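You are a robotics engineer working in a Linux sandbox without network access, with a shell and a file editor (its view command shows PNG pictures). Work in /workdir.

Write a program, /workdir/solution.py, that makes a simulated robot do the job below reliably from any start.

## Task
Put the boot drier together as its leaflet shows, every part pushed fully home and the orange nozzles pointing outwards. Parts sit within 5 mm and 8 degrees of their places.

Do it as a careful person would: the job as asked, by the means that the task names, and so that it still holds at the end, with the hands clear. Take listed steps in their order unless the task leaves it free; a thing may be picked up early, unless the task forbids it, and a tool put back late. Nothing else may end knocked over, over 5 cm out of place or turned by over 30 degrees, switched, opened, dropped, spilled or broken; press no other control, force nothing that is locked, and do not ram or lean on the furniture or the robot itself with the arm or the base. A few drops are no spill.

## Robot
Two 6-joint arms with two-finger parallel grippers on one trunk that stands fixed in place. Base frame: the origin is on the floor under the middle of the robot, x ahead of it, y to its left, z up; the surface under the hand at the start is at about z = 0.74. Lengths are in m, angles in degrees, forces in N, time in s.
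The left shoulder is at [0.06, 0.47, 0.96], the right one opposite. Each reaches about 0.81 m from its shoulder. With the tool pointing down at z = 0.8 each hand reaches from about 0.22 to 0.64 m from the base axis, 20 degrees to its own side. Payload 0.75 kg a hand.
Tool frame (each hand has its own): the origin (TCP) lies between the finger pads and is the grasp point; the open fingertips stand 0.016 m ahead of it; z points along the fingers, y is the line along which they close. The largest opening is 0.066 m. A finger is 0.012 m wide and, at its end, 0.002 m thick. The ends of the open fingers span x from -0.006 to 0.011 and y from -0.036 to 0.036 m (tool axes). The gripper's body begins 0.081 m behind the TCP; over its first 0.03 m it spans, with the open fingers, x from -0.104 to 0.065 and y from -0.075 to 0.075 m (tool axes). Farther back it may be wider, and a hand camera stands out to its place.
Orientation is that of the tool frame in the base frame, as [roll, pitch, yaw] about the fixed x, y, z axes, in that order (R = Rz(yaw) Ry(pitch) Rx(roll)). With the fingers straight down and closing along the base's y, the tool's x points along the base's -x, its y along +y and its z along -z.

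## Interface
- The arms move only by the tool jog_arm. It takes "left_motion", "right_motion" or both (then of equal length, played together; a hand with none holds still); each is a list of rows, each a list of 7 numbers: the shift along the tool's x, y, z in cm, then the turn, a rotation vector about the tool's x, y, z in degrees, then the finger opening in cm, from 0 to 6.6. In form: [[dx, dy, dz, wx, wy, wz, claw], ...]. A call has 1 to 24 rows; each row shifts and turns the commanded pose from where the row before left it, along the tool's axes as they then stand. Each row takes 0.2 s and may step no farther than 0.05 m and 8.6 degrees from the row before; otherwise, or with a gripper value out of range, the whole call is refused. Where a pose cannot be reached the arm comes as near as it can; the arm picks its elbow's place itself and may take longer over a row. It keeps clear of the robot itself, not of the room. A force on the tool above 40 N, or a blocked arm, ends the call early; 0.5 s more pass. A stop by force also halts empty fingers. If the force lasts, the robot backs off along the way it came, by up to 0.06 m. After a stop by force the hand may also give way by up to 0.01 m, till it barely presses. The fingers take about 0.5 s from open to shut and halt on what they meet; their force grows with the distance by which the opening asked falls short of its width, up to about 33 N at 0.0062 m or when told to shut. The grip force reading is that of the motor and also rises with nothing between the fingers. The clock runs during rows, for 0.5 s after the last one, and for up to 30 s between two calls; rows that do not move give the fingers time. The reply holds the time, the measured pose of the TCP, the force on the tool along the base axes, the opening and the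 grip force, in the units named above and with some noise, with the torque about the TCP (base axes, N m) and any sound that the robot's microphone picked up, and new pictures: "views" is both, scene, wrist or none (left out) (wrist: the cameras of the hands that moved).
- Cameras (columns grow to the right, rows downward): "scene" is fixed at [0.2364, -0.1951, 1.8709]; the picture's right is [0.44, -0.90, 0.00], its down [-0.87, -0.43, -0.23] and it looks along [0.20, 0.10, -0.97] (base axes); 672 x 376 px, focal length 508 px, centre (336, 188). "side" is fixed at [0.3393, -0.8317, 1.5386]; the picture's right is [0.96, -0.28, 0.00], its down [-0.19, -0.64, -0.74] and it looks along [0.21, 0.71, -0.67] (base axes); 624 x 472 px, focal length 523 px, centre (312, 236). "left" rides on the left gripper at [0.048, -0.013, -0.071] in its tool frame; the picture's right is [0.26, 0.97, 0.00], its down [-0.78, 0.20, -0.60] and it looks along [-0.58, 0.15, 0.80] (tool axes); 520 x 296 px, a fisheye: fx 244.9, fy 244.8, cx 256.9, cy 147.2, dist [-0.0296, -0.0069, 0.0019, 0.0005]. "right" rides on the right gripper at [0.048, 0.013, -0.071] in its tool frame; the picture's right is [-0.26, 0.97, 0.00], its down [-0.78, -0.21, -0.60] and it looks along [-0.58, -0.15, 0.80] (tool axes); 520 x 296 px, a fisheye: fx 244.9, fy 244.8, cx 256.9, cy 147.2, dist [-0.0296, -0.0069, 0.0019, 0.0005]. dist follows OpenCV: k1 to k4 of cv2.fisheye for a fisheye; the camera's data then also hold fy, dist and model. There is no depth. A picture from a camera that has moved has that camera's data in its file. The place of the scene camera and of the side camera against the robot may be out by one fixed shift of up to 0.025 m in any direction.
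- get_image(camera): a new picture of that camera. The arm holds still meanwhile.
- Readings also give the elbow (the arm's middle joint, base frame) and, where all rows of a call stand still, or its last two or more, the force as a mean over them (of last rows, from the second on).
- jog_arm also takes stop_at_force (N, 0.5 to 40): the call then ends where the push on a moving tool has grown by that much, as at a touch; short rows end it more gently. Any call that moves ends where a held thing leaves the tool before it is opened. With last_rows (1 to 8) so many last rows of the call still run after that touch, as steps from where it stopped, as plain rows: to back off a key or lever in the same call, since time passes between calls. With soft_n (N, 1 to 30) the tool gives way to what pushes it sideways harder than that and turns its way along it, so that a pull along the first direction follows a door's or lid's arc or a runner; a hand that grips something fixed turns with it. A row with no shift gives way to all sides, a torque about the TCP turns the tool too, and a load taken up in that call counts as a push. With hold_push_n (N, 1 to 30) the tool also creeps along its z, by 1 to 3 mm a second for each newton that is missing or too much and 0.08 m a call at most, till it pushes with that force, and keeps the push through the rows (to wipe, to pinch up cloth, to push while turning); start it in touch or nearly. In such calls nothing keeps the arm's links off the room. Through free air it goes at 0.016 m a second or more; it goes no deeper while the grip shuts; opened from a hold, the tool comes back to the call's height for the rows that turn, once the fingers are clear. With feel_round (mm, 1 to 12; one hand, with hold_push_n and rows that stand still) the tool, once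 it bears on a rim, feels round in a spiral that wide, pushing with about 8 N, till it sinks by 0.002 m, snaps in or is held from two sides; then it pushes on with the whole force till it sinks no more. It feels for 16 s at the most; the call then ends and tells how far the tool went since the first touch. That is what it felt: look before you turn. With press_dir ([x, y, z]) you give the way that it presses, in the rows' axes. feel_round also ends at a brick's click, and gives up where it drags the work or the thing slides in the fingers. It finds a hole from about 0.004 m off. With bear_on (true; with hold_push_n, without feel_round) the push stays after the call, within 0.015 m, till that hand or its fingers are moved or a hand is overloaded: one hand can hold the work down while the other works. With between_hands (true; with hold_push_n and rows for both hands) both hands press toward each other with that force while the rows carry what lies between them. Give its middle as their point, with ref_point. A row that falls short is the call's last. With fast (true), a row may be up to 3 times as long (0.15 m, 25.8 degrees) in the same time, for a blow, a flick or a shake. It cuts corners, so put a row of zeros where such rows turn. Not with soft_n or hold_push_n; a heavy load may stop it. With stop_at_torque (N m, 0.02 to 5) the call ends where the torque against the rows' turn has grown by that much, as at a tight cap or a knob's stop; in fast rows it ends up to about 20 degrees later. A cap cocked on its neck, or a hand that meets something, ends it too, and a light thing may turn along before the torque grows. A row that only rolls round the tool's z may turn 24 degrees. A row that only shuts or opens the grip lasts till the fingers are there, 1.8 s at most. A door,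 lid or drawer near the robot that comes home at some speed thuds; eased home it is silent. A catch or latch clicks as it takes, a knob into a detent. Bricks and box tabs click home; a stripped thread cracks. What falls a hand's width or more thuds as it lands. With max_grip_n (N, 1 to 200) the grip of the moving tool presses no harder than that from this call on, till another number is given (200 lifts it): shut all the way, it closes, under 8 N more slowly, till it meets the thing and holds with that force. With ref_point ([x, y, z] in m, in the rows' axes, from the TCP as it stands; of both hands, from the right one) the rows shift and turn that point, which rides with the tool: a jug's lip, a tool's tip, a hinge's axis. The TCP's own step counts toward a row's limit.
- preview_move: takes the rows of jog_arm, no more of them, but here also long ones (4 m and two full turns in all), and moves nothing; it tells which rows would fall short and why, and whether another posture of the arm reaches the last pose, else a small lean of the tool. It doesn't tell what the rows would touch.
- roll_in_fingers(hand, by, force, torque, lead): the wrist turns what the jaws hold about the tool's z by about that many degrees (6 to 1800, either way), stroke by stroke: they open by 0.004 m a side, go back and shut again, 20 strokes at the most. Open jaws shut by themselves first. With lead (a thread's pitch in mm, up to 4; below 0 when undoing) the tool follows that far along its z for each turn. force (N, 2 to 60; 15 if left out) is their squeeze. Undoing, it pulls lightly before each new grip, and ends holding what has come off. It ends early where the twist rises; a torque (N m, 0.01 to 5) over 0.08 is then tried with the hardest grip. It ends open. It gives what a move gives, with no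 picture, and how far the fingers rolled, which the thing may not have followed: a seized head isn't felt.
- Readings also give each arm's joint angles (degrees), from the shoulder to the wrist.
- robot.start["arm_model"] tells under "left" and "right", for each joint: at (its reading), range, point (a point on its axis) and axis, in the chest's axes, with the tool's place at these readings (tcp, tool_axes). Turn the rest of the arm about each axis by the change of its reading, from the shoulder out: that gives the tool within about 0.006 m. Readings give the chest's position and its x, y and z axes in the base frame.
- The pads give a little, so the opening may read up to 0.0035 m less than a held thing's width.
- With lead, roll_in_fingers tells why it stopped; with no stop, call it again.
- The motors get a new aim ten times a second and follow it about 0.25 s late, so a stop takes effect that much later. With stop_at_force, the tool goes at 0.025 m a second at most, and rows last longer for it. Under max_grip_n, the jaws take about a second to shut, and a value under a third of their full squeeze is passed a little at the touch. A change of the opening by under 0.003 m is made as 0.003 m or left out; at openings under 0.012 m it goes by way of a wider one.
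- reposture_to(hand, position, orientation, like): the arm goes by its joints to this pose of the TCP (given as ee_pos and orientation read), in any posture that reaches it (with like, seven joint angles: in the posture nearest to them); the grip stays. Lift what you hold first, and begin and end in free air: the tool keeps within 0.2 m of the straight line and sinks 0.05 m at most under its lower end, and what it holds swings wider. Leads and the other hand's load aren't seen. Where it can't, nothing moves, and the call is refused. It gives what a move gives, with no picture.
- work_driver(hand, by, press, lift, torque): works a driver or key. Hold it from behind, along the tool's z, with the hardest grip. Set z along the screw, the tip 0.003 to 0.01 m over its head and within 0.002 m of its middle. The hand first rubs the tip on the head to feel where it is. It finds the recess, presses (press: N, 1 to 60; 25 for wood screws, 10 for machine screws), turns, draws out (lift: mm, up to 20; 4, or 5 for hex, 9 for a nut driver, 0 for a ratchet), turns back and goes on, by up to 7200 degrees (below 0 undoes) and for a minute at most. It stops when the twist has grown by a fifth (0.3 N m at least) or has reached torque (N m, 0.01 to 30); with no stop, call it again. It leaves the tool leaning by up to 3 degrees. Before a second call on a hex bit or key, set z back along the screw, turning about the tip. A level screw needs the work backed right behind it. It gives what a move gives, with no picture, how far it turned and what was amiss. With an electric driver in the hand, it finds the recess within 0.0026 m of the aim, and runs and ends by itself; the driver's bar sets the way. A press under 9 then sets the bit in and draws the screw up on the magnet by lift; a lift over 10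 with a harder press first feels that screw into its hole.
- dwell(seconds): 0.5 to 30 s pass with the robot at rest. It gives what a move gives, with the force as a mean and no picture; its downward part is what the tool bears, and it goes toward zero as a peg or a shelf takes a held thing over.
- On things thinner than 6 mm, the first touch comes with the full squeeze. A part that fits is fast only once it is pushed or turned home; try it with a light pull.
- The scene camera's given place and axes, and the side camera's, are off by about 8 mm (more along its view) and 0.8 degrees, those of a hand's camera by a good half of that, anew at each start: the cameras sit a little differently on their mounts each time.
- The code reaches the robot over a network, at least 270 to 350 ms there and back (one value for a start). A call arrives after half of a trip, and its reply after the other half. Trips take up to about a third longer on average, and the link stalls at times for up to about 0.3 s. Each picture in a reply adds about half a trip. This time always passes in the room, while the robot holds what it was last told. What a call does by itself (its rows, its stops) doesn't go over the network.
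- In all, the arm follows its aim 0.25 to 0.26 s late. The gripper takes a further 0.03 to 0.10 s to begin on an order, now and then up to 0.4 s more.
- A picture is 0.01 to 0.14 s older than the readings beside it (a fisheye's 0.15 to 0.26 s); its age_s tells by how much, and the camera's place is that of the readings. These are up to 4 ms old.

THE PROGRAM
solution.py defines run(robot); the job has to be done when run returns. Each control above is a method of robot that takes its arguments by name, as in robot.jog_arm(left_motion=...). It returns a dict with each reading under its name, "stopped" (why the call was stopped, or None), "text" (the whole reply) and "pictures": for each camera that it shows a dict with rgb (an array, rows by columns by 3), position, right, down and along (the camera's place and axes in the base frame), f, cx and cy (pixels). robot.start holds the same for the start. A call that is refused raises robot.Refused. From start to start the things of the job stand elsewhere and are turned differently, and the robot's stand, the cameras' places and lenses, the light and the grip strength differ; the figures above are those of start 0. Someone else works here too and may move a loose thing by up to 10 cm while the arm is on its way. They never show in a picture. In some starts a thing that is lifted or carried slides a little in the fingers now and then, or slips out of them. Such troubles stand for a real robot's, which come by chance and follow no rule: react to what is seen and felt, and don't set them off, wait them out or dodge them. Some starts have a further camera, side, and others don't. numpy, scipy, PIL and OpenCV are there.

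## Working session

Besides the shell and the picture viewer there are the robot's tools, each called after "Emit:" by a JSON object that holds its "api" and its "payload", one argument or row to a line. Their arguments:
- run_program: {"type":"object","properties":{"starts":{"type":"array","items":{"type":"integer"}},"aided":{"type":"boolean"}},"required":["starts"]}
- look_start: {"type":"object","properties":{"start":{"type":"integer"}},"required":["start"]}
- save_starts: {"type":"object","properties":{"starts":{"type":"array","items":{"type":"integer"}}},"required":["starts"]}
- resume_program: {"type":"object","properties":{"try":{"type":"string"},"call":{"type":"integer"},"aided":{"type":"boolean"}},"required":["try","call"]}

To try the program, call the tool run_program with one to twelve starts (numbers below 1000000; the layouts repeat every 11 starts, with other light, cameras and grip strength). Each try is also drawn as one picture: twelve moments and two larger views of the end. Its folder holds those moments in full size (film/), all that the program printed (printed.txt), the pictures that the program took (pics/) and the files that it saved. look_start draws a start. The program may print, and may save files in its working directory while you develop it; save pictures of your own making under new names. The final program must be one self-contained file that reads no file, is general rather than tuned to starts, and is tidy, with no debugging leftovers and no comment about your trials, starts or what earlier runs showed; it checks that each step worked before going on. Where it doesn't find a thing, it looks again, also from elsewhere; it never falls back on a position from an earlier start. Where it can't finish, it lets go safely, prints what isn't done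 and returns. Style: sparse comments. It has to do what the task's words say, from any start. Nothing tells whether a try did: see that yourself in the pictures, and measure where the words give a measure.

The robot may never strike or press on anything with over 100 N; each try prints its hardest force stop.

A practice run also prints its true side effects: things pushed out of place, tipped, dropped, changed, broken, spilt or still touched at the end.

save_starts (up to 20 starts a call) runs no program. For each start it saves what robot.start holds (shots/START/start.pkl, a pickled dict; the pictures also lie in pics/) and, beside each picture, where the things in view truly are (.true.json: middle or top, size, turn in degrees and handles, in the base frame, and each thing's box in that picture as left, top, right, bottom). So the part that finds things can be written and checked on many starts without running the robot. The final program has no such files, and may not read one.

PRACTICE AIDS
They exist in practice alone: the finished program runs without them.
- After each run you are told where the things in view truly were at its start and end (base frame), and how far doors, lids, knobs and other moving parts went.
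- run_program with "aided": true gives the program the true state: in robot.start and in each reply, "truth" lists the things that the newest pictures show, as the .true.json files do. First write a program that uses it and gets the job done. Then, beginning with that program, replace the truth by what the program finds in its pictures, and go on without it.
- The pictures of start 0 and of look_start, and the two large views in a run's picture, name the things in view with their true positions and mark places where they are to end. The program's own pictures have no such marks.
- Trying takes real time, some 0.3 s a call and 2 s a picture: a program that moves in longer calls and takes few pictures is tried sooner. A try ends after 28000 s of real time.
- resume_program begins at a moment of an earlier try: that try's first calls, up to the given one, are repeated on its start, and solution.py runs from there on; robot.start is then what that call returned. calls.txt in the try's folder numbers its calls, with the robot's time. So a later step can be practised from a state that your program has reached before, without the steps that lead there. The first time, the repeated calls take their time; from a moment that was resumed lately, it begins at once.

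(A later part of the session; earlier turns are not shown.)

```bash
cd /workdir && cat lib/h_job.py | head -520
```

```text
from g_plan import *
from dev import checkpoint, report, truth_of  # dev

# ---------------------------------------------------------------- the job

WORKPLACE = shift((0.298, -0.015, TABLE)) @ turn(Z, -91)
SURVEY = [(0.56, 0.04), (0.55, 0.33), (0.55, -0.25), (0.47, -0.15), (0.55, 0.22), (0.52, -0.42), (0.55, 0.45), (0.63, -0.22),
          (0.36, -0.25), (0.36, 0.25), (0.33, 0.0), (0.45, -0.56), (0.45, 0.56)]
FILTER_FOOT, SOCKET = 20.0, 17.8
SEATED = spread((0.9, 0.9, 2.5), (0.5, 0.5, 1.5))
ALIGNED = np.array([0.7, 0.7, 1.5, 14, 14, 14]) / 1000
OFFSETS = np.stack(np.meshgrid(*[np.arange(-16, 17) / 4000] * 2), -1).reshape(-1, 2)


class Trouble(Exception):
    pass


class Step:
    """One line of the leaflet: a kind of part, its place on its support (mm), and the step that it stands on."""

    def __init__(self, kind, place, below=None, yaw=0):
        self.kind, self.place, self.below, self.part = kind, shift(np.array(place) / 1000) @ turn(Z, yaw), below, None
        self.depth = (BASE_TOP - FILTER_FOOT if kind is FILTER else SOCKET) / 1000


def leaflet():
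    steps = [Step(FILTER, (0, 0, FILTER_FOOT))]
    for pipe, height, y, head in ((LONG_PIPE, LONG, 40, NOZZLE), (SHORT_PIPE, SHORT, -40, PADDLE)):
        pipes = [Step(pipe, (x, y, BASE_TOP + SPIGOT - SOCKET)) for x in (70, -70)]
        steps += pipes + [Step(head, (0, 0, height - SOCKET), below, yaw) for below, yaw in zip(pipes[::-1], (180, 0))]
    return steps


def enters(offset):
    """The chance that a part set down this far aside goes in, for each place that the opening may truly have."""
    return np.prod(np.clip((0.0018 - np.abs(OFFSETS - offset)) / 0.001, 0, 0.95), axis=-1)


class Job:
    def __init__(self, robot):
        self.world, self.steps = World(robot), leaflet()
        self.belief, self.arms = self.world.belief, self.world.arms
        self.eyes = []
        self.calibrated = {arm for side, arm in self.arms.items() if self.world.calibrate(arm, View(robot.start["pictures"][side], arm.eye))}
        self.begun, self.checked, self.base_too_far, self.patience = False, False, True, 14

    @property
    def base(self):
        return (self.world.of(BASE) + [None])[0]

    # ------------------------------------------------------------ moving

    def check(self, arm, moved):
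        if not moved:
            raise Trouble(f"the {arm.side} arm did not get there: {arm.reply['stopped'] or 'something is in its way'}")

    def go(self, arm, q, alone=True):
        if arm.adrift:
            arm.anchor()
        for other in self.arms.values():
            if alone and other is not arm and Room(self.world, arm).near_other(q):
                self.park(other)
        path = Room(self.world, arm).route(q)
        if path is None:
            raise Trouble(f"no free way for the {arm.side} arm")
        self.check(arm, arm.follow(path))

    def park(self, arm):
        q = arm.solve(shift((0.3, np.sign(arm.chain.shoulder[1]) * 0.47, 1.08)) @ DOWN)[0]
        if np.abs(q - arm.q).max() > 5:
            self.go(arm, q, alone=False)

    def slide(self, arm, T):
        self.check(arm, arm.slide(T))

    # ------------------------------------------------------------ looking

    def look(self, arm, search=False):
        world = self.world
        if arm.held:
            self.belief.loosen(arm.held, world.slack(arm.held, 0.4, 0.7))
        view = world.shoot(arm.side)
        self.eyes.append(arm.eye.T[:3, 3])
        if arm not in self.calibrated and not arm.held and world.calibrate(arm, view):
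            self.calibrated.add(arm)
        seen, known = world.track(view), self.base
        for part in list(world.parts):
            if part in world.parts and part.misses >= 2 + part.seated and not world.held(part):
                world.forget(part)
        self.base_too_far |= self.base is None
        if search:
            world.detect(view, world.missing())
            world.map_cloth(view)
        if self.base and (self.base in seen or self.base is not known):
            world.face_base(view, self.base)
        return seen

    def inspect(self, point, reach, tilts, arms=None, search=True):
        """Looks at a point from a fresh direction, with the nearer free hand that can."""
        for arm in arms or sorted(self.arms.values(), key=lambda a: np.linalg.norm(a.chain.shoulder - point)):
            for q in viewpoints(self.world, arm, point, reach, tilts, self.eyes[-8:]) if not arm.held else ():
                if Room(self.world, arm, alone=True).route(q) is not None:
                    arm.opening = OPEN
                    self.go(arm, q)
                    return self.look(arm, search)
        return []

    def survey(self, kinds, first=()):
        """Looks about until all parts of these kinds are found and no part is in doubt. False if none was."""
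        world = self.world
        near = [T[:2, 3] for kind, T in world.hints[::-1] for _ in range(3)][:6]
        spots = [*first, *near, *SURVEY, *near, *SURVEY]
        for looks in range(len(spots) + 14):
            doubtful = [p for p in world.parts if p.sightings < 1 and not world.held(p)]
            if spots and any(kind in kinds for kind in world.missing()):
                self.inspect(np.r_[spots.pop(0)[:2], TABLE + 0.045], 0.34, (20, 32, 44))
            elif doubtful:
                part = max(doubtful, key=lambda p: len(p.line()))
                self.inspect(apply(part.T, part.shape.middle), 0.28, (15, 30, 45))
                part.misses += part.sightings < 1
                if part.misses >= 2 + part.seated:
                    world.forget(part)
            else:
                break
        lost = [kind.name for kind in world.missing() if kind in kinds]
        if lost:
            self.patience -= 3
            raise Trouble("not found: " + ", ".join(lost))
        if not world.missing():
            world.hints = []
        return looks > 0

    def begin(self):
        for arm in sorted(self.arms.values(), key=lambda a: -abs(a.hand.T[1, 3])):
            self.park(arm)
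        for arm in self.arms.values():
            self.inspect(np.r_[SURVEY[0], TABLE + 0.045], 0.34, (32, 44), [arm])
        self.survey(KINDS, SURVEY[1:3])
        self.world.map_trays()
        for _ in range(3):
            if self.base and np.linalg.norm(self.world.rearward) < 1.2:
                self.inspect(apply(self.base.T, BASE.shape.middle), 0.3, (50, 60))
        self.begun = True
        report(self)  # dev

    # ------------------------------------------------------------ taking and leaving

    def take(self, arm, part, k):
        """Closes a hand on a part by grasp number k. False if the part was not where it was thought to be."""
        kind, planned = part.kind, part.T
        grasp = lambda back=0.0: part.T @ kind.grasps[k] @ shift(-Z * back)
        part.shunned[arm.side] += 3 * kind.alike(k)
        arm.opening = OPEN
        self.go(arm, arm.solve(grasp(BACK + 0.03 * Room(self.world, arm).allows(grasp(BACK + 0.03))))[0])
        for back in (BACK * 0.6, 0.0):
            self.belief.loosen(part, self.world.slack(part, 0.5, 0.5))
            seen, moved = part in self.look(arm), gap(planned, part.T)
            if not seen or np.linalg.norm(moved[:3]) > 0.02 or np.linalg.norm(moved[3:]) > 0.15:
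                part.sightings *= seen
                self.slide(arm, arm.hand.T @ shift(-Z * BACK * (0.4 - back / BACK / 1.5)))
                return False
            if arm.opening != kind.openings[k]:
                arm.grip(kind.openings[k])
            self.slide(arm, grasp(back))
            arm.settle(grasp(back), grasp(back)[:3, 3], np.array([1.5, 1.5, 1.5, 25, 25, 25]) / 1000, 2)
        trace("grasp miss", arm.miss(grasp(), grasp()[:3, 3]) * 1000)  # dev
        arm.grip(0.0)
        trace("gripped", kind.name, arm.width, kind.widths[k], arm.reply[arm.side + "_grasp_force"])  # dev
        if not -0.005 < arm.width - kind.widths[k] < 0.003:
            self.withdraw(arm, kind.openings[k])
            part.sightings = 0
            raise Trouble(f"missed the {kind.name}")
        part.shunned[arm.side] -= 3 * kind.alike(k)
        return True

    def hold(self, arm, part, k):
        """From now on the part rides with the hand, flat between its pads."""
        self.belief.loosen(part, self.world.slack(part, 2, 4) + spread(0.3, 1))
        self.belief.hang(part, arm.hand)
        arm.held, part.hidden_below, part.grasp, A = part, -1.0, k, adjoint(part.kind.grasps[k])
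        self.belief.assume(arm.hand, part, arm.hand.T @ inv(part.kind.grasps[k]), A @ spread((20, 0.7, 20), (1, 30, 1)) @ A.T)

    def lift(self, arm):
        """Draws the held part straight up, off its peg or out of its seat, even if it slides in the fingers."""
        height = arm.held.T[2, 3] + RISE
        for _ in range(2):
            self.slide(arm, shift(Z * (height - arm.held.T[2, 3])) @ arm.hand.T)
            self.look(arm)
            if arm.held.T[2, 3] > height - 0.012:
                break

    def withdraw(self, arm, opening):
        arm.relax()
        arm.grip(opening)
        self.slide(arm, arm.hand.T @ shift(-Z * BACK))

    def leave(self, arm, support, T, cov):
        """Lets go of a part that has come to stand at about T, and looks whether it stays."""
        part, arm.held = arm.held, None
        self.world.put(part, support, T, cov)
        self.withdraw(arm, part.kind.openings[part.grasp])
        self.look(arm)

    def put_aside(self, arm, seats=()):
        """Sets the held part down on the table, where it can be taken anew."""
        part, spots = arm.held, lay_bys(self.world, arm.held)
        plan = Plan(self.world, part, seats, spots)
        plan.left = np.where(np.arange(len(plan.left)) < len(seats), np.inf, np.minimum(plan.left, 1000))
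        plan.add_as_held(spots, 2000)
        cost, n = plan.place(arm)
        if not np.isfinite(cost):
            raise Trouble(f"nowhere to put the {part.kind.name}")
        T, part.refused = plan.places[n], False
        trace("SET DOWN", round(cost, 1), T[:3, 3], lean(T), heading(T[:, 0]))  # dev
        self.go(arm, arm.solve(shift(Z * RISE) @ T @ inv(part.value))[0])
        self.look(arm)
        arm.settle(shift(Z * 0.025) @ T @ inv(part.value), T[:3, 3], 2 * ALIGNED)
        for up in np.arange(0.015, -0.012, -0.005):
            if arm.force[2] > TOUCH or not arm.push(shift(Z * up) @ T @ inv(part.value), np.zeros(3), T[:3, 3], CREEP):
                break
            trace("  lower", (gap(T, part.T) * 1000).round(1), arm.force)  # dev
        part.rest = part.kind.rest_of(T)
        self.leave(arm, None, shift((part.T - T)[:3, 3] * [1, 1, 0]) @ T, world_spread(T, (3, 3, 1), (1, 1, 3)))

    # ------------------------------------------------------------ the base

    def fetch_base(self):
        """Draws the base a stretch over the table, toward where both hands reach all its spigots."""
        base, goal, left = self.base, WORKPLACE.copy(), gap(WORKPLACE, self.base.T)
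        trace("base left", left)  # dev
        if abs(left[0]) < 0.016 and abs(left[1]) < 0.01 and abs(left[5]) < 0.1:
            self.base_too_far = False
            return
        if left[1] > 0.025:
            goal[1, 3] = base.T[1, 3] - np.clip(base.T[1, 3] - goal[1, 3], -0.005, 0.005)
        arm, k, way = haulage(self.world, base, [base.T, *between(base.T, goal, 0.055)][:4])
        if arm is None:
            self.base_too_far = False
            raise Trouble("no hand can draw the base")
        trace("haul", arm.side, BASE.grasps[k][:3, 3], BASE.grasps[k][:3, 2], BASE.grasps[k][:3, 1], len(way))  # dev
        if self.take(arm, base, k):
            self.haul(arm, base, [*way, way[-1]])
            self.withdraw(arm, BASE.openings[k])
            self.belief.loosen(base, self.world.slack(base, 2, 2))
            self.look(arm)

    def haul(self, arm, base, way):
        hold, pull = inv(base.T) @ arm.hand.T, 8.0
        for T in way:
            before, left = arm.hand.T @ inv(hold), (T @ hold - arm.hand.T)[:3, 3] * [1, 1, 0]
            if np.linalg.norm(left) < 0.005:
                continue
            moving = arm.push(T @ hold, pull * unit(left), arm.hand.T[:3, 3], SLOW)
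            pull = np.clip(pull + 300 * (T @ hold - arm.hand.T)[:3, 3] @ unit(left), 3, 22)
            base.value = base.value @ small(gap(before, arm.hand.T @ inv(hold)) * [1, 1, 0, 0, 0, 1])
            self.belief.loosen(base, self.world.slack(base, 4, 4 if moving else 10))
            self.belief.refresh()
            seen = base in self.look(arm)
            crept = gap(hold, inv(base.T) @ arm.hand.T)
            trace("hauled", (gap(base.T, T) * 1000).round(), "crept", (crept * 1000).round(), arm.force, arm.width, round(pull, 1))  # dev
            if not (moving and seen) or np.linalg.norm(crept[:3]) > 0.0085:
                break

    # ------------------------------------------------------------ fitting

    def support(self, step):
        return step.below.part if step.below else self.base

    def seats(self, step):
        """The poses in which a step's part may end."""
        support = self.support(step)
        if support not in self.world.parts:
            raise Trouble(f"lost sight of what the {step.kind.name} goes on")
        T = support.T @ turn(Z, 180 * (support.T[:3, 0] @ self.base.T[:3, 0] < 0)) @ step.place
        return T @ turn(Z, np.array([0, 180][:1 + step.kind.twofold]))

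    def fetch(self, step):
        """Picks up a part for a step."""
        world, seats = self.world, self.seats(step)
        loose = [p for p in world.of(step.kind) if not p.seated]
        for spots in (lambda part: (), lambda part: lay_bys(world, part)):
            cost, arm, k, part = min(((*Plan(world, p, seats, spots(p)).pick(), p) for p in loose), key=lambda r: r[0])
            if cost < 1.5 * REGRASP:
                break
        trace("FETCH", step.kind.name, round(cost, 1), arm.side, part.T[:3, 3], int(lean(part.T)), step.kind.grasps[k][:3, 2], step.kind.openings[k])  # dev
        if not np.isfinite(cost):
            part.sightings, self.base_too_far = 0, True
            raise Trouble(f"no way to take the {step.kind.name}")
        if self.take(arm, part, k):
            self.hold(arm, part, k)
            self.lift(arm)

    def deliver(self, arm, step):
        """Brings the held part to its seat, or else to where it can be taken anew."""
        part, seats = arm.held, self.seats(step)
        cost, n = Plan(self.world, part, seats).place(arm)
        if not np.isfinite(cost) or part.refused:
            part.shunned[arm.side] += 5 * part.kind.alike(part.grasp)
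            return self.put_aside(arm, seats)
        trace("DELIVER", part.kind.name, round(cost, 1))  # dev
        seat = lambda: self.seats(step)[n]
        self.go(arm, arm.solve(shift(Z * (step.depth + 0.035)) @ seat() @ inv(part.value))[0])
        self.belief.loosen(part, self.world.slack(part, 1, 2))
        self.look(arm)
        self.enter(arm, step, seat)
        self.press_home(arm, seat)
        part.seated, step.part, self.checked = True, part, False
        self.leave(arm, self.support(step), seat(), SEATED)
        trace("SEATED", part.kind.name, part.sightings, (gap(seat(), part.T) * 1000).round(1), truth_of(part))  # dev

    def hover(self, arm, step, target, looks):
        """Brings the held part's foot to a pose, by sight."""
        part = arm.held
        for _ in range(looks):
            for doubted in [p for p in (part, self.support(step), self.base) if p and p.misses]:
                doubted.sightings, part.refused = 0, part.misses > 2
                raise Trouble(f"the {doubted.kind.name} is not where it was")
            self.check(arm, arm.settle(target() @ inv(part.value), target()[:3, 3], ALIGNED))
            self.look(arm)
            miss = arm.miss(target() @ inv(part.value), target()[:3, 3])
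            trace("hover", (miss * 1000).round(1))  # dev
            if np.all(np.abs(miss) < 1.5 * ALIGNED):
                break

    def sink(self, arm, seat, offset, force):
        """Pushes the held part straight down toward an offset from its seat, and returns the offset that it gets to."""
        part = arm.held
        arm.push(seat() @ shift(offset) @ inv(part.value), -Z * force, part.T[:3, 3], CREEP)
        trace("  sink", round(offset[2] * 1000, 1), round(force), (gap(seat(), part.T) * 1000).round(1), arm.force, arm.width)  # dev
        self.check(arm, arm.width > EMPTY)
        return gap(seat(), part.T)[:3]

    def enter(self, arm, step, seat):
        """Sets the held part into its opening; where it lands on the rim, tries the next likeliest place."""
        part, chance = arm.held, np.exp(-0.5 * (OFFSETS ** 2).sum(1) / 0.0016 ** 2)
        for attempt in range(10):
            aside = OFFSETS[np.argmax([chance @ enters(offset) for offset in OFFSETS])]
            above = lambda up: seat() @ shift((*aside, step.depth + up))
            self.hover(arm, step, lambda: above(0.009), 3 if attempt == 0 else 2)
            for up in (0.0055, 0.003):
                arm.settle(above(up) @ inv(part.value), above(up)[:3, 3], ALIGNED, 2 if up > 0.004 else 5)
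            start = gap(seat(), part.T)[:2]
            trace("plunge", attempt, aside * 1000, (gap(seat(), part.T) * 1000).round(1), "doubt", (np.sqrt(np.diag(self.belief.doubt(self.support(step), part))) * 1000).round(1))  # dev
            checkpoint(self)  # dev
            for force in (0, 4, 11, 17)[:2 + 2 * (part.kind is FILTER or attempt > 3)]:
                at = self.sink(arm, seat, np.r_[aside, step.depth - 0.008], force)
                astray = np.linalg.norm(at[:2] - aside)
                if at[2] < step.depth - 0.006 and astray < 0.0055:
                    return
                if astray > 0.0025 + 0.4 * max(step.depth - 0.002 - at[2], 0):
                    break
            chance *= (1 - 0.8 * enters(start)) * (1 - enters(at[:2]))
            self.look(arm)
            trace("  blocked", (gap(seat(), part.T) * 1000).round(1), truth_of(part), truth_of(self.support(step)))  # dev
            arm.relax()
            self.slide(arm, shift(Z * (step.depth + 0.012 - gap(seat(), part.T)[2])) @ arm.hand.T)
        part.refused = True
        raise Trouble(f"the {part.kind.name} would not go in")

    def press_home(self, arm, seat):
        """Pushes on, harder wherever the part stops, until it bears a firm push or the fingers slide on it."""
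        at, force = gap(seat(), arm.held.T)[:3], 4.0
        for _ in range(25):
            before, at = at, self.sink(arm, seat, np.r_[at[:2] * 0.7, min(max(at[2] - 0.008, 0), at[2])], force)
            if at[2] < -0.0055 or np.linalg.norm(at[:2]) > 0.007 or np.linalg.norm(arm.force) > 34 or arm.reply["stopped"]:
                break
            if before[2] - at[2] < 0.002:
                firm = min(21 if at[2] < 0.002 else 29, arm.squeeze)
                if arm.force[2] > firm or force > 42:
                    break
                force += np.clip(firm + 2 - np.linalg.norm(arm.force), 3, 10)
        if not arm.reply["stopped"]:
            at = self.sink(arm, seat, at, 2)
        if at[2] > 0.006:
            raise Trouble(f"the {arm.held.kind.name} jammed on its way home")

    # ------------------------------------------------------------ the whole

    def is_home(self, step):
        off = min((gap(T, step.part.T) for T in self.seats(step)), key=lambda d: np.linalg.norm(d[3:]))
        return abs(off[2]) < 0.003 and np.linalg.norm(off[:2]) < 0.004 and np.linalg.norm(off[3:]) < 0.1

    def check_assembly(self):
        """Looks the finished drier over afresh, with both hands."""
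        for part in self.world.parts:
            part.sightings = 0
        middle = apply(self.base.T, Z * 0.13)
        for arm in self.arms.values():
            self.inspect(middle, 0.32, (35, 50), [arm], search=False)
        self.checked = True
        trace("CHECK", *[f"{s.part.kind.name[:3]}{s.part.sightings}{(min((gap(T, s.part.T) for T in self.seats(s)), key=lambda d: np.linalg.norm(d[3:])) * 1000).round().astype(int).tolist()}".replace(' ', '') for s in self.steps])  # dev

    def audit(self):
        """Takes back the steps whose parts are gone or not home. Parts that were lost with the base ride on it."""
        world, moved = self.world, []
        for step in [s for s in self.steps if s.part and self.base]:
            part, support = step.part, self.support(step)
            if support and (support is not part.parent or support in moved):
                world.put(part, support, support.T @ part.value, SEATED)
                moved.append(part)
            elif part not in world.parts:
                world.hints.append((part.kind, part.T))
                step.part = None
            elif not self.is_home(step) and not any(p.parent is part for p in world.parts):
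                trace("NOT HOME", part.kind.name, part.doubted)  # dev
                if part.doubted:
                    part.seated, step.part = False, None
                part.sightings, part.doubted = 0, not part.doubted

    def recover(self):
        """Takes stock after something has gone wrong, and draws the hands back from whatever they touch."""
        world = self.world
        for arm in self.arms.values():
            part = arm.held
            if part:
                arm.grip(0.0)
            if part and arm.width < EMPTY:
                print(f"the {part.kind.name} slipped out of the fingers")
                arm.held, world.dropped = None, True
                world.forget(part)
                world.hints += [(part.kind, shift(-Z * down) @ part.T) for down in (RISE, 0.02, 0)]
                for other in world.parts:
                    other.sightings *= bool(np.linalg.norm((other.T - part.T)[:2, 3]) > 0.16)
            if arm.force[2] < TOUCH and Room(world, arm).clearance(arm.q[None])[0][0] > 0.012:
                continue
            if arm.held:
                arm.relax()
                self.lift(arm)
            else:
                self.withdraw(arm, arm.opening if arm.opening or arm.width < EMPTY else min(OPEN, arm.width + 0.016))

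    def advance(self):
        """Does the next thing that is needed. True once all is done."""
        self.audit()
        step = next((s for s in self.steps if s.part is None), None)
        holder = next((arm for arm in self.arms.values() if arm.held), None)
        if not self.begun:
            self.begin()
        elif self.survey([BASE] if holder else [BASE, step.kind] if step else KINDS):
            pass
        elif step is None and not self.checked:
            self.check_assembly()
        elif step is None:
            return True
        elif holder and holder.held.kind is step.kind:
            self.deliver(holder, step)
        elif holder:
            self.put_aside(holder)
        elif self.base_too_far:
            self.fetch_base()
        else:
            self.fetch(step)
        return False

    def finish(self):
        """Puts down whatever is still held, and takes the hands away."""
        for arm in self.arms.values():
            if arm.held:
                self.put_aside(arm)
        for arm in self.arms.values():
            self.park(arm)
        return True

    def persist(self, task, rounds):
        """Repeats a task until it tells that it is done, with a recovery after each trouble."""
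        shaken = False
        for _ in range(rounds):
            checkpoint(self)  # dev
            try:
                if shaken:
                    shaken = False
                    self.recover()
                if task():
                    return True
            except (Trouble, self.world.robot.Refused) as trouble:
                print(trouble)
                trace("TROUBLE", trouble)  # dev
                shaken, self.patience = True, self.patience - 1
                if self.patience < 0:
                    break
        return False

    def work(self):
        done = self.persist(self.advance, 150)
        self.patience = 3
        self.persist(self.recover, 1)
        if not self.persist(self.finish, 4):
            print("the hands could not be cleared away")
        if not done:
            print("not done:", ", ".join(s.kind.name for s in self.steps if s.part is None) or "the last check")


def run(robot):
    Job(robot).work()
```

```bash
cd /workdir && cat lib/g_plan.py lib/f_world.py
```

```text
from f_world import *

# ---------------------------------------------------------------- planning

BACK, RISE, MARGIN, REGRASP = 0.055, 0.045, 0.04, 10


class Room:
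    """What one arm has to keep clear of."""

    def __init__(self, world, arm, skip=(), alone=False):
        self.arm, self.cloth, self.rims = arm, world.cloth, world.rims
        self.bodies = [PLATFORM, LEAFLET] + [p for p in world.parts if p not in skip and p is not arm.held]
        self.others = [a.balls(a.q) for a in world.arms.values() if a is not arm and not alone]
        self.load = apply(arm.held.value, arm.held.shape.P[::8]) if arm.held and not alone else np.zeros((0, 3))

    def clearance(self, q, width=None):
        """For each posture: the distance from the nearest hard thing, and the height over cloth."""
        C, r = self.arm.balls(q, width)
        own = np.linalg.norm(C[:, 2 * len(FINGER):-8, None] - C[:, None, -5:], axis=-1) - r[2 * len(FINGER):-8, None] - 0.025
        C, r = np.concatenate([C, apply(self.arm.tool(q), self.load)], 1), np.r_[r, np.zeros(len(self.load))]
        far = np.minimum(distance(C, self.bodies), C[..., 2] - TABLE - on_grid(self.rims, C) * (r > 0.014))
        for D, s in self.others:
            far = np.minimum(far, cKDTree(D[0]).query(C)[0] - s.max() - 0.01)
        heap = on_grid(self.cloth, C)
        over = np.where(heap > 0, C[..., 2] - r - TABLE - heap, 1.0).min(1)
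        return np.where(own.min((1, 2)) > 0, (far - r).min(1), -1.0), over

    def allows(self, T):
        q, room = self.arm.solve(T[None])
        return room[0] > 0 and self.clearance(q)[0][0] > 0.01

    def near_other(self, q):
        C = self.arm.balls(np.linspace(self.arm.q, q, 8))[0]
        return min(cKDTree(D[0]).query(C)[0].min() for D, _ in self.others) < 0.2

    def costs(self, G, openings, among=True):
        """What it costs to take or leave a part with the hand at these poses; infinite where it won't do."""
        q, room = self.arm.solve(np.stack([G, G @ shift(-Z * BACK / 2), G @ shift(-Z * BACK), shift(Z * RISE) @ G]))
        room = np.where(np.abs(q - q[0]).max((0, 2)) < 50, np.minimum(room[0], room.min(0) + 0.15), -1)
        costs, k = np.full(len(G), np.inf), np.flatnonzero((room > 0) & among)
        if len(k):
            widths = np.tile(np.broadcast_to(openings, len(G))[k], 4)
            hard, over = (a.reshape(4, -1).min(0) for a in self.clearance(q[:, k].reshape(-1, 6), widths))
            costs[k] = np.where(hard > 0.003, 3 * np.maximum(1 - room[k], 0) ** 2 + 10 * np.maximum(1 - hard / 0.02, 0) ** 2
                                + 100 * np.maximum(0.005 - over, 0), np.inf)
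        return costs

    def risk(self, q, floor):
        hard, over = self.clearance(q)
        return np.where(hard < floor, np.inf, 1 + 30 * np.maximum(1 - hard / MARGIN, 0) ** 2 + 300 * np.maximum(0.02 - over, 0))

    def route(self, goal):
        """A safe way by the joints, or None. Legs between raised postures are checked only once they look best."""
        arm, line = self.arm, np.linspace(self.arm.q, goal, 4)
        floor = min(0.012, self.clearance(line[[0, 3]])[0].min() - 0.002)
        nodes = [line[[0, 3]]]
        for q in line:
            T = arm.tool(q)
            inward = unit((arm.root.T[:3, 3] - T[:3, 3]) * [1, 1, 0])
            moves = [Z * up + inward * back - T[:3, 2] * out
                     for up in (0.04, 0.1, 0.17, 0.25) for back in (0, 0.07, 0.15) for out in (0, 0.06)]
            Q, room = arm.solve(shift(np.array(moves)) @ T)
            nodes.append(Q[(room > -0.2) & (np.abs(Q - q).max(1) < 70) & (self.risk(Q, floor) < 12)])
        nodes = np.vstack(nodes)
        C, risk = arm.balls(nodes)[0][:, ::4], self.risk(nodes, floor)
        length = np.linalg.norm(C[:, None] - C, axis=-1).max(-1) + 0.001 * np.abs(nodes[:, None] - nodes).max(-1)
        hoped, known = 1.5 * length + 0.02 * (risk[:, None] + risk), np.full(length.shape, np.nan)
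        for n in range(700):
            costs = np.where(np.isnan(known), hoped * (1 + n / 100 + (n / 300) ** 4), known)
            total, before = dijkstra(costs, indices=1, return_predecessors=True)
            if not np.isfinite(total[0]):
                return None
            way = [0]
            while way[-1] != 1:
                way.append(before[way[-1]])
            unknown = [leg for leg in zip(way, way[1:]) if np.isnan(known[leg])]
            if not unknown:
                return list(nodes[way[1:]])
            a, b = max(unknown, key=lambda leg: length[leg])
            risks = self.risk(np.linspace(nodes[a], nodes[b], int(length[a, b] / 0.012) + 2), floor)
            known[a, b] = known[b, a] = length[a, b] * risks.mean() + 0.02


class Plan:
    """What it costs to bring a part to a seat from each grasp, and from each place where it may change hands."""

    def __init__(self, world, part, seats, spots=()):
        kind, self.part = part.kind, part
        self.rooms = [Room(world, arm, [part], alone=True) for arm in world.arms.values()]
        rests = [shift(-apply(kind.rests[n], kind.shape.middle) * [1, 1, 0]) @ kind.rests[n] for n in {0, part.rest}]
        self.places = np.array([*seats] + [shift(p) @ turn(Z, a) @ R for p, a, R in product(spots, range(0, 360, 30), rests)])
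        self.left = np.where(np.arange(len(self.places)) < len(seats), 0, np.inf)
        costs = np.array([self.grips(T) for T in self.places])
        for _ in range(4):
            self.onward = (costs + self.left[:, None, None]).min(0) + kind.costs
            self.left = np.minimum(self.left, (costs + self.onward).min((1, 2)) + REGRASP)

    def add_as_held(self, spots, cost):
        """Adds places where the part is let go of as it hangs, though it may topple."""
        R = pose(self.part.T[:3, :3])
        V = apply(R, self.part.shape.V)
        low = shift(-V[V[:, 2].argmin()]) @ R
        more = [shift(p) @ turn(Z, a) @ low for p, a in product(spots, range(0, 360, 30))]
        self.places, self.left = np.array([*self.places, *more]), np.r_[self.left, [cost] * len(more)]

    def grips(self, T):
        return np.array([room.costs(T @ self.part.kind.grasps, self.part.kind.openings) for room in self.rooms])

    def pick(self):
        """The cost, the arm and the grasp number for taking the part where it is."""
        costs = self.grips(self.part.T) + self.onward + [self.part.shunned[side] for side in SIDES]
        n, k = np.unravel_index(costs.argmin(), costs.shape)
        return costs.min(), self.rooms[n].arm, k

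    def place(self, arm):
        """The cost and the number of the best place for the part as this arm holds it."""
        room, part = self.rooms[SIDES.index(arm.side)], self.part
        costs = room.costs(self.places @ inv(part.value), part.kind.openings[part.grasp]) + self.left
        return costs.min(), costs.argmin()


def lay_bys(world, part):
    """Spots on the bare table where a part can be set down to be taken anew."""
    spots = np.array([(x, y, TABLE) for x, y in product((0.28, 0.37, 0.47), (-0.42, -0.33, -0.24, -0.07, 0.07, 0.24, 0.33, 0.42))])
    free = distance(spots + Z * 0.03, [p for p in world.parts if p is not part]) > 0.03 + np.ptp(part.shape.V, axis=0).max() / 2.4
    return spots[free & (on_grid(world.rims, spots) < RIM) & (on_grid(cv2.dilate(world.cloth, np.ones((17, 17))), spots) == 0)]


def haulage(world, base, way):
    """The arm and the grasp that draw the base along a way with the least twist, and the part of the way they manage."""
    d, at = gap(way[0], way[1]), BASE.grasps[:, :3, 3]
    load = unit(np.r_[d[:2], 0.125 * d[5]])
    twist = 0.125 * load[2] - at[:, 0] * load[1] + at[:, 1] * load[0]
    strain = (twist / 0.035) ** 2 + 4 * (BASE.grasps[:, :2, 1] @ load[:2]) ** 2
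    best = (np.inf, None, None, None)
    for arm in world.arms.values():
        room, costs = Room(world, arm, [base], alone=True), np.zeros(len(at))
        for n, T in enumerate(way):
            costs = np.maximum(costs, room.costs(T @ BASE.grasps, BASE.openings, np.isfinite(costs)))
            total = costs + BASE.costs + base.shunned[arm.side] + strain + 3 * (len(way) - 1 - n)
            if n and total.min() < best[0]:
                best = (total.min(), arm, total.argmin(), way[1:n + 1])
            room.bodies = [b for b in room.bodies if b in (PLATFORM, LEAFLET) or base not in b.line()]
    return best[1:]


def viewpoints(world, arm, point, reach, tilts, shun):
    """Postures from which a hand's camera has a point in clear sight, the best first."""
    az, tilt, roll = (a.ravel() for a in np.meshgrid(np.arange(0, 360, 20), tilts, (0, -35, 35, -75, 75, 180)))
    sight = shift(point) @ turn(Z, az) @ turn(Y, -tilt) @ DOWN @ turn(Z, roll) @ shift(-Z * reach)
    q, room = arm.solve(sight @ turn(Y, 15) @ shift(-arm.mount[:3, 3]))
    k = np.flatnonzero(room > 0.1)
    if not len(k):
        return []
    hard, over = Room(world, arm, alone=True).clearance(q[k], OPEN)
    costs = (np.abs(q[k] - arm.q) @ [1, 1, 1, 0.7, 0.7, 0.5] / 250 + np.maximum(1 - room[k], 0) ** 2 + np.abs(roll[k]) / 200
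             + 4 * np.maximum(1 - hard / MARGIN, 0) ** 2 + 50 * np.maximum(0.02 - over, 0))
    for n in np.flatnonzero(hard > 0.015):
        eye = sight[k[n], :3, 3]
        rays = unit(point + ring(0.05, 0.05, 0.02, 0)[::2] - eye)
        costs[n] += 4 * np.mean(cast(eye, rays, [PLATFORM, *world.parts])[0] < reach - 0.05)
        costs[n] += sum(2 * np.exp(-(np.linalg.norm(eye - old) / reach / 0.45) ** 2) for old in shun)
    return [q[k[n]] for n in np.argsort(costs) if hard[n] > 0.015][:4]
from e_arm import *
from dev import trace, snap  # dev

# ---------------------------------------------------------------- the parts


class Kind:
    """A sort of part: its shape, the ways it can lie, and the ways to take it."""

    def __init__(self, name, shape, count, undersides, pinches, twofold=True):
        self.name, self.shape, self.count, self.twofold = name, shape, count, twofold
        self.rests = [np.eye(4)]
        for down in map(unit, np.array(undersides, float).reshape(-1, 3)):
            R = turn(unit(np.cross(down, -Z)), np.degrees(np.arccos(-down[2])))
            self.rests.append(shift(-Z * apply(R, shape.V)[:, 2].min()) @ R)
        grasps = []
        for axis, point, width, cost, *behind in pinches:
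            for side, tilt in product((axis, -axis), range(-130, 131, 10)):
                G = (shift(np.array(point) / 1000) @ turn(axis, tilt)
                     @ pose(np.c_[np.cross(side, -Z), side, -Z]) @ shift(-Z * (8 + sum(behind)) / 1000))
                for spare, tight in ((28, 0), (14, 1.5))[:1 + (width < 50)]:
                    opening = min(OPEN, (width + spare) / 1000)
                    C, r = hand_balls(G @ shift(np.outer([0, -0.015, -0.03], Z)), opening)
                    if (distance(C, [Solid(np.eye(4), shape)]) - r - 0.006 * (r > 0.016)).min() > 0.001:
                        grasps.append((G, width / 1000, opening, cost + tight + (max(abs(tilt) - 20, 0) / 50) ** 2))
        self.grasps, self.widths, self.openings, self.costs = map(np.array, zip(*grasps))

    def alike(self, k):
        return np.abs(self.grasps[:, :3, 1:3] - self.grasps[k, :3, 1:3]).max((1, 2)) < 0.2

    def rest_of(self, T):
        return int(np.argmax([R[2, :3] @ T[2, :3] for R in self.rests]))


def pipe_kind(name, height):
    pinches = [(axis, (0, 0, z), width, cost) for axis, width in ((X, 42), (Y, 34))
               for z, cost in ((height - SPIGOT - 18, 0), (height * 0.5, 1), (height * 0.25, 2))]
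    return Kind(name, pipe_shape(height), 2, [X, Y], pinches)


# A pinch is an axis, a point and a width (mm), a cost, and how much farther back than usual the fingers stay.
SPIGOTS = [(x, y) for y in (40, -40) for x in (70, -70)]
BASE = Kind("base", base_shape(), 1, [], [(axis, (x, y, BASE_TOP + 13), width, 0) for x, y in SPIGOTS
                                          for axis, width in ((X, 34.5), (Y, 26.5))], twofold=False)
FILTER = Kind("filter", filter_shape(), 1, [X, Y],
              [(X, (0, 0, 53), 11.5, 0), (Y, (0, 0, 52), 35.5, 1.5), (Y, (0, 0, 51), 35.5, 6, 6)])
LONG_PIPE, SHORT_PIPE = pipe_kind("long pipe", LONG), pipe_kind("short pipe", SHORT)
NOZZLE = Kind("nozzle", nozzle_shape(), 2, [Y, -Y, (0.88, 0, -0.47), (-0.78, 0, 0.62), (-0.98, 0, 0.2)],
              [(Y, (2, 0, 40), 34.5, 0), (Y, (0, 0, 16), 34, 3), (X, (0, 0, 15), 42, 3)], twofold=False)
PADDLE = Kind("paddle", paddle_shape(), 2, [(0, 0.986, 0.167), (0.99, 0, -0.14)],
              [(Y, (0, 0, 58), 16, 0), (X, (0, 0, 55), 54, 3), (X, (0, 0, 55), 54, 6, 5), (X, (0, 0, 14), 42, 4)])
KINDS = [BASE, LONG_PIPE, SHORT_PIPE, NOZZLE, PADDLE, FILTER]


class Part(Frame):
    def __init__(self, kind, T):
        super().__init__(None, T, kind.shape)
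        self.kind, self.sightings, self.misses, self.seated = kind, 0, 0, False
        self.rest, self.grasp, self.refused, self.doubted = kind.rest_of(T), None, False, False
        self.shunned = {side: np.zeros(len(kind.grasps)) for side in SIDES}
        if kind is FILTER and lean(T) < 5:
            self.hidden_below = 0.013


# ---------------------------------------------------------------- what is on the table

AREA = np.array([(0.19, -0.7), (0.76, 0.7)])
CELL, RIM = 0.01, 0.016
GRID = np.stack(np.meshgrid(*[np.arange(a, b, CELL) for a, b in AREA.T], TABLE + 0.015, indexing="ij"), -1)[:, :, 0]
PLATFORM = Solid(shift(Z * TABLE), block_shape((-400, 175, -800, 800, 0, 95)))
LEAFLET = Solid(shift((0.71, 0, TABLE)) @ turn(Y, 20), block_shape((0, 200, -650, 30, 0, 290)))


def in_area(P):
    return np.all((P[..., :2] > AREA[0]) & (P[..., :2] < AREA[1]), axis=-1)


def on_grid(values, P):
    cell = np.clip((P[..., :2] - AREA[0]) / CELL + 0.5, 0, np.array(values.shape) - 1).astype(int)
    return values[cell[..., 0], cell[..., 1]]


class World:
    def __init__(self, robot):
        self.robot, self.belief, self.parts, self.hints, self.dropped = robot, Belief(), [], [], False
        self.arms = {side: Arm(robot, side, self.belief) for side in SIDES}
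        self.fixed = {name: self.belief.add(Frame(None, camera_pose(picture)), spread(16, 0.9))
                      for name, picture in robot.start["pictures"].items() if name not in self.arms}
        self.coloured, self.plain = np.zeros((2, *GRID.shape[:2]))
        self.cloth, self.rims = np.zeros(GRID.shape[:2]), np.full(GRID.shape[:2], RIM)
        self.rearward = 0.5 * X  # where the base's back points; the longer, the surer

    def of(self, kind):
        return [p for p in self.parts if p.kind is kind]

    def missing(self):
        return [kind for kind in KINDS if len(self.of(kind)) < kind.count]

    def forget(self, part):
        for p in [p for p in self.parts if part in p.line()]:
            trace("forget", p.kind.name, p.T[:3, 3])  # dev
            self.parts.remove(p)
            self.belief.drop(p)

    def put(self, part, support, T, cov):
        """Takes a part to stand at about T, whatever was believed of it before."""
        if part in self.parts:
            self.belief.drop(part)
        else:
            self.parts.append(part)
        part.parent, part.value = support, inv(support.T) @ T if support else T
        part.sightings = part.misses = 0
        self.belief.add(part, cov)

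    def shoot(self, camera):
        picture = self.robot.get_image(camera=camera)["pictures"][camera]
        snap(self, camera, picture)  # dev
        if camera in self.fixed:
            self.belief.loosen(self.fixed[camera], spread(0.3, 0.02))
            return View(picture, self.fixed[camera])
        arm = self.arms[camera]
        arm.stand(camera_pose(picture) @ inv(arm.mount))
        return View(picture, arm.eye)

    def screens(self, view):
        found = [PLATFORM, *self.parts]
        for arm in self.arms.values():
            found += [arm.hand] if view.eye is arm.eye else arm.solids()
        return found

    def calibrate(self, arm, view):
        """Finds where a hand's camera sits, by the outline of its fingers."""
        fit = Fit(self.belief, view, [arm.hand], []).search()
        trace("fingers", arm.side, round(fit.quality(arm.hand), 2))  # dev
        good = bool(fit.quality(arm.hand) > 0.35)
        fit.keep([arm.hand] * good)
        return good

    def held(self, part):
        return any(arm.held is part for arm in self.arms.values())

    def slack(self, part, mm, degrees):
        """The spread of a part that has slid on the table or between the fingers."""
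        if part.parent is None:
            return world_spread(part.T, (mm, mm, mm / 8), (degrees / 8, degrees / 8, degrees))
        if not self.held(part):
            return spread((mm / 8, mm / 8, mm / 2), degrees / 6)
        A = adjoint(inv(part.value) @ shift(PAD))
        return A @ spread((mm, mm / 8, mm), (degrees / 4, degrees, degrees / 4)) @ A.T

    def jumps(self, part, wide):
        """Where a part may have got to unnoticed: slid and swung between the pads, or risen and cocked in its seat."""
        if part.parent is None:
            return [part.value] * (not wide)
        if not self.held(part):
            middle = shift(part.shape.middle)
            return [shift(Z * up) @ part.value @ middle @ turn(X, a) @ inv(middle)
                    for up, a in product((0, 0.01, 0.02), (-24, 24) if wide else (-12, 0, 12))]
        down = unit(-part.parent.T[2, :3] * [1, 0, 1])
        return [shift(down * slid + PAD) @ turn(Y, a) @ shift(-PAD) @ part.value
                for slid, a in product(np.arange(-1, 6) * 0.008, (-48, -32, 32, 48) if wide else (-16, 0, 16))]

    def refit(self, view, part, screens, wide=False):
        """Fits one part where it is thought to be and where it may have got to, and returns the best fit."""
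        belief, tight, best = self.belief, self.belief.P.copy(), None
        was = part.value  # dev
        belief.loosen(part, self.slack(part, *((7, 10) if part.parent is None else (3, 6) if self.held(part) else (16, 18))))
        for part.value, belief.P in [(part.value, tight), *product(self.jumps(part, wide), [belief.P])]:
            belief.refresh()
            fit = Fit(belief, view, [part], screens).search(1 if part.parent else 3)
            trace("    try", round(fit.evidence, 1), round(fit.quality(part), 2), int(fit.shown[part]), level=3)  # dev
            if best is None:
                best = (fit.evidence + 6 + 0.06 * fit.shown[part], fit, fit.z, belief.P)
            elif fit.evidence > best[0] and fit.quality(part) > 0.55:
                best = (fit.evidence, fit, fit.z, belief.P)
            fit.go(0 * fit.z)
        _, fit, z, belief.P = best
        fit.go(z)
        fit.keep([part] * bool(fit.quality(part) > 0.5))
        trace("  refit", part.kind.name, round(fit.quality(part), 2), int(fit.shown[part]), f"JUMP{(gap(was, part.value) * 1000).round().astype(int).tolist()}".replace(" ", "") * (best[3] is not tight))  # dev
        return fit

    def track(self, view):
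        """Fits the known parts that a view should show, and returns those that it does show."""
        screens, eye, fits = self.screens(view), view.eye.T[:3, 3], {}
        near = [p for p in self.parts if np.linalg.norm(apply(p.T, p.shape.middle) - eye) < 0.55]
        shown = [p for p in near if outline(view, p, screens)[3].sum() > 12]
        unsure = [p for p in shown if self.held(p) or p.parent and not p.sightings]
        steady = [p for p in shown if p not in unsure]
        if steady:
            fit = Fit(self.belief, view, steady, screens).search()
            fit.keep([p for p in steady if fit.quality(p) > 0.5])
            fits = dict.fromkeys(steady, fit)
            unsure += [p for p in steady if fit.quality(p) <= 0.5 and fit.shown[p] > 20]
            trace("track", [(p.kind.name[:5], round(fit.quality(p), 2), int(fit.shown[p])) for p in steady], round(float(fit.z @ fit.z), 1))  # dev
        for part in sorted(unsure, key=lambda p: len(p.line())):
            fits[part] = self.refit(view, part, screens)
            if fits[part].quality(part) <= 0.5 and self.jumps(part, True):
                fits[part] = self.refit(view, part, screens, True)
        for part, fit in fits.items():
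            if fit.quality(part) > 0.5:
                part.misses, part.sightings = 0, part.sightings + bool(fit.hits[part] > 20)
            elif fit.shown[part] > 20:
                part.misses += (fit.quality(part) < 0.35 and not part.seated) + (self.covered(view, part, screens) < 0.4)
        snap(self, view)  # dev
        return [part for part, fit in fits.items() if fit.quality(part) > 0.5]

    def face_base(self, view, base):
        """Tells the base's front from its back by the dark panel, over all views so far."""
        eye, votes = view.eye.T[:3, 3], np.copysign(np.linalg.norm(self.rearward), self.rearward @ base.T[:3, 1])
        for side in (-1, 1):
            P = apply(base.T, np.array([(x, side * 75, z) for z in (27, 46) for x in range(-90, 91, 5)]) / 1000)
            U = view.project(P)
            clear = view.inside(U) & (cast(eye, unit(P - eye), self.screens(view))[0] > np.linalg.norm(P - eye, axis=1) - 0.003)
            clear = clear.reshape(2, -1).all(0) & (np.linalg.norm(np.subtract(*np.split(U, 2)), axis=1) > 5)
            panel, wall = view.lookup(view.rgb[..., 0] + 1, U).reshape(2, -1)[:, clear]
            if len(panel) > 8:
                votes += side * clear.mean() * np.clip((np.percentile(panel / wall, 25) - 0.6) / 0.15, -1, 1)
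        self.rearward = base.T[:3, 1] * np.clip(votes, -5, 5)
        trace("facing", round(votes, 2), int(heading(base.T[:, 0])), level=1 + (2 < votes))  # dev
        if votes < 0:
            self.belief.turn_round(base)

    def covered(self, view, part, screens):
        """The share of a part's expected outline that has its colour inside."""
        i, U, n, w = outline(view, part, screens)
        w = w * ~part.shape.flat[i] * (part.kind is not BASE)
        return (w @ view.lookup(view.likeness(part.shape.tone), U - 2.5 * n) + 3) / (w.sum() + 3)

    def guesses(self, view, kind):
        """Poses at which a kind's silhouette covers its colour best, among pixels that nothing known explains."""
        S, eye, found = kind.shape, view.eye.T[:3, 3], []
        border, cell = (7, 90) if kind is BASE else (3, 40)
        decks = self.of(BASE) if self.dropped else []
        pixels = np.stack(np.meshgrid(*[np.arange(0.5, n, 2) for n in view.size]), -1)
        rays = view.rays(pixels.reshape(-1, 2))
        screens = [b for b in self.screens(view) if b not in decks]
        hidden = (cast(eye, rays, screens)[1] >= 0).reshape(pixels.shape[:2]) | ~view.inside(pixels)
        like = view.likeness(S.tone)
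        like = np.where(np.kron(hidden, np.ones((2, 2)))[:len(like), :like.shape[1]], np.minimum(like + 0.3, 0.5), like)
        U = np.argwhere(cv2.blur(like, (2 * border - 1,) * 2) > 0.65)[:, ::-1]
        rays = view.rays(U)
        like = np.pad(like, 300, constant_values=0.4).astype(np.float32)
        for rest in kind.rests:
            middle, upright = apply(rest, S.middle), rest is kind.rests[0]
            level = lambda z: eye + rays * ((TABLE + z + middle[2] - eye[2]) / np.minimum(rays[:, 2:], -1e-3))
            up = distance(level(0.062) * [1, 1, 0] + Z * TABLE, decks) <= 0
            P = np.where(up[:, None], level(0.062), level(0.002))
            cells = np.where(in_area(P) & (rays[:, 2] < -0.45), (U // cell) @ [2, 1000] + up, -1)
            for c in np.unique(cells[cells >= 0]):
                k, best = np.flatnonzero(cells == c), []
                at, low, high = P[k].mean(0), U[k].min(0), U[k].max(0)
                half = kind is BASE or (kind.twofold and upright)
                for yaw in range(0, 180 if half else 360, 6 if kind is BASE else 15) if len(k) > 12 else ():
                    T = shift(at) @ turn(Z, yaw) @ shift(-middle) @ rest
                    stamp, corner = silhouette(view, Solid(T, S), border)
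                    (x0, y0), (x1, y1) = low + corner + 300, high + corner + 301 + stamp.shape[::-1]
                    if min(x0, y0) >= 0 and x1 < like.shape[1] and y1 < len(like):
                        score = cv2.matchTemplate(like[y0:y1, x0:x1], stamp, cv2.TM_CCORR)[tuple((U[k] - low).T[::-1])]
                        best.append((score.max() - 0.05 * (not upright), kind, shift(P[k[score.argmax()]] - at) @ T))
                found += [g for g in sorted(best, key=lambda g: -g[0])[:5] if g[0] > 0.42]
        return found

    def probe(self, view, kind, T, keep=False):
        """Fits a new part from a guess, and returns the evidence for it."""
        part = Part(kind, shift(-Z * 0.002 * (kind is BASE)) @ T)
        mm, degrees = (0.3, 0.1) if kind is BASE else (2, 0.5) if lean(T) < 5 else (3, 5)
        if apply(T, kind.shape.V)[:, 2].min() > TABLE + 0.02:
            mm, degrees, part.hidden_below = 8, 12, -1.0
        self.belief.add(part, world_spread(T, (7, 7, mm), (degrees, degrees, 12)))
        screens = self.screens(view)
        fit = Fit(self.belief, view, [part], screens).search(2)
        whole, (free, shown) = rim(view, part), (outline(view, part, others) for others in ((), screens))
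        seen = shown[3] @ ~kind.shape.flat[shown[0]] / (free[3] @ ~kind.shape.flat[free[0]] + 1) * view.inside(whole[1]).mean()
        sound = fit.quality(part) > 0.6 and fit.shown[part] > 18 and seen > 0.6 and self.covered(view, part, screens) > 0.8
        trace("  probe", kind.name, part.T[:3, 3], int(lean(T)), int(heading(part.T[:, 0])), round(fit.quality(part), 2), int(fit.shown[part]), round(seen, 2), round(self.covered(view, part, screens), 2), round(fit.evidence, 1), keep, level=2 - bool(keep))  # dev
        fit.keep([part] if keep and sound else [])
        if keep and sound:
            self.parts.append(part)
        else:
            self.belief.drop(part)
        return fit.evidence - 0.5 * (fit.shown[part] - fit.hits[part]) - 6 * (lean(T) > 5), sound

    def detect(self, view, kinds):
        """Adds the parts of these kinds that a view shows and that are not known yet."""
        self.hints = [(kind, T) for kind, T in self.hints if not (kind in self.missing() and self.probe(view, kind, T, keep=True)[1])]
        for tone in (LIGHT, ORANGE, TEAL, GREEN, DARK):
            if not any(k.shape.tone == tone for k in kinds):
                continue
            rivals = [k for k in KINDS if k.shape.tone == tone]
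            guesses, failures = sorted((g for k in rivals for g in self.guesses(view, k)), key=lambda g: -g[0]), 0
            place = lambda kind, T: view.project(apply(T, kind.shape.middle))
            while guesses and failures < 3 and any(k in self.missing() for k in rivals):
                score, kind, T = guesses[0]
                radius = view.f[0] * (0.08 if kind is BASE else 0.025) / np.linalg.norm(T[:3, 3] - view.eye.T[:3, 3])
                close = [np.linalg.norm(place(*g[1:]) - place(kind, T)) < radius for g in guesses]
                tries = []
                for g in [g for g, c in zip(guesses, close) if c and g[0] > score - 0.15]:
                    if len(tries) < 6 and not any(g[1] is k and np.linalg.norm(gap(U, g[2])[3:]) < 0.5 for k, U in tries):
                        tries.append(g[1:])
                if kind is BASE:
                    tries = [(k, U @ turn(Z, a)) for k, U in tries[:2] for a in (0, 180)]
                guesses = [g for g, c in zip(guesses, close) if not c]
                evidence, sound, kind, T = max(((*self.probe(view, k, U), k, U) for k, U in tries), key=lambda r: r[0])
                if evidence > 2 and sound and kind in self.missing():
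                    self.probe(view, kind, T, keep=True)
                    rays = view.rays(np.array([place(*g[1:]) for g in guesses]).reshape(-1, 2))
                    guesses = [g for g, who in zip(guesses, cast(view.eye.T[:3, 3], rays, self.parts)[1]) if who < 0]
                else:
                    failures += 1
        snap(self, view)  # dev

    def map_trays(self):
        """The rim of a tray may be anywhere near the parts that it holds."""
        places = np.reshape([p.T[:2, 3] for p in self.parts if p.kind is not BASE], (-1, 2))
        self.rims = np.where(cKDTree(places).query(GRID[..., :2])[0] < 0.16, RIM, 0.003)

    def map_cloth(self, view):
        """Counts which cells of the table lie under something coloured that is no part, and heaps it up."""
        U = view.project(GRID).reshape(-1, 2)
        clear = view.inside(U) & (cast(view.eye.T[:3, 3], view.rays(U), self.screens(view))[1] < 0)
        like = cv2.morphologyEx(view.likeness(None), cv2.MORPH_CLOSE, np.ones((9, 9)))
        coloured = view.lookup(like, U) > 0.5
        self.coloured += (clear & coloured).reshape(self.plain.shape)
        self.plain += (clear & ~coloured).reshape(self.plain.shape)
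        mask = cv2.morphologyEx((self.coloured > 1.5 * self.plain + 0.5).astype(np.uint8), cv2.MORPH_OPEN, np.ones((5, 5)))
        for contour in cv2.findContours(mask, cv2.RETR_EXTERNAL, cv2.CHAIN_APPROX_NONE)[0]:
            cv2.fillConvexPoly(mask, cv2.convexHull(contour), 1)
        self.cloth = np.minimum(cv2.distanceTransform(mask, cv2.DIST_L2, 3) * CELL * 1.5, 0.11)
```

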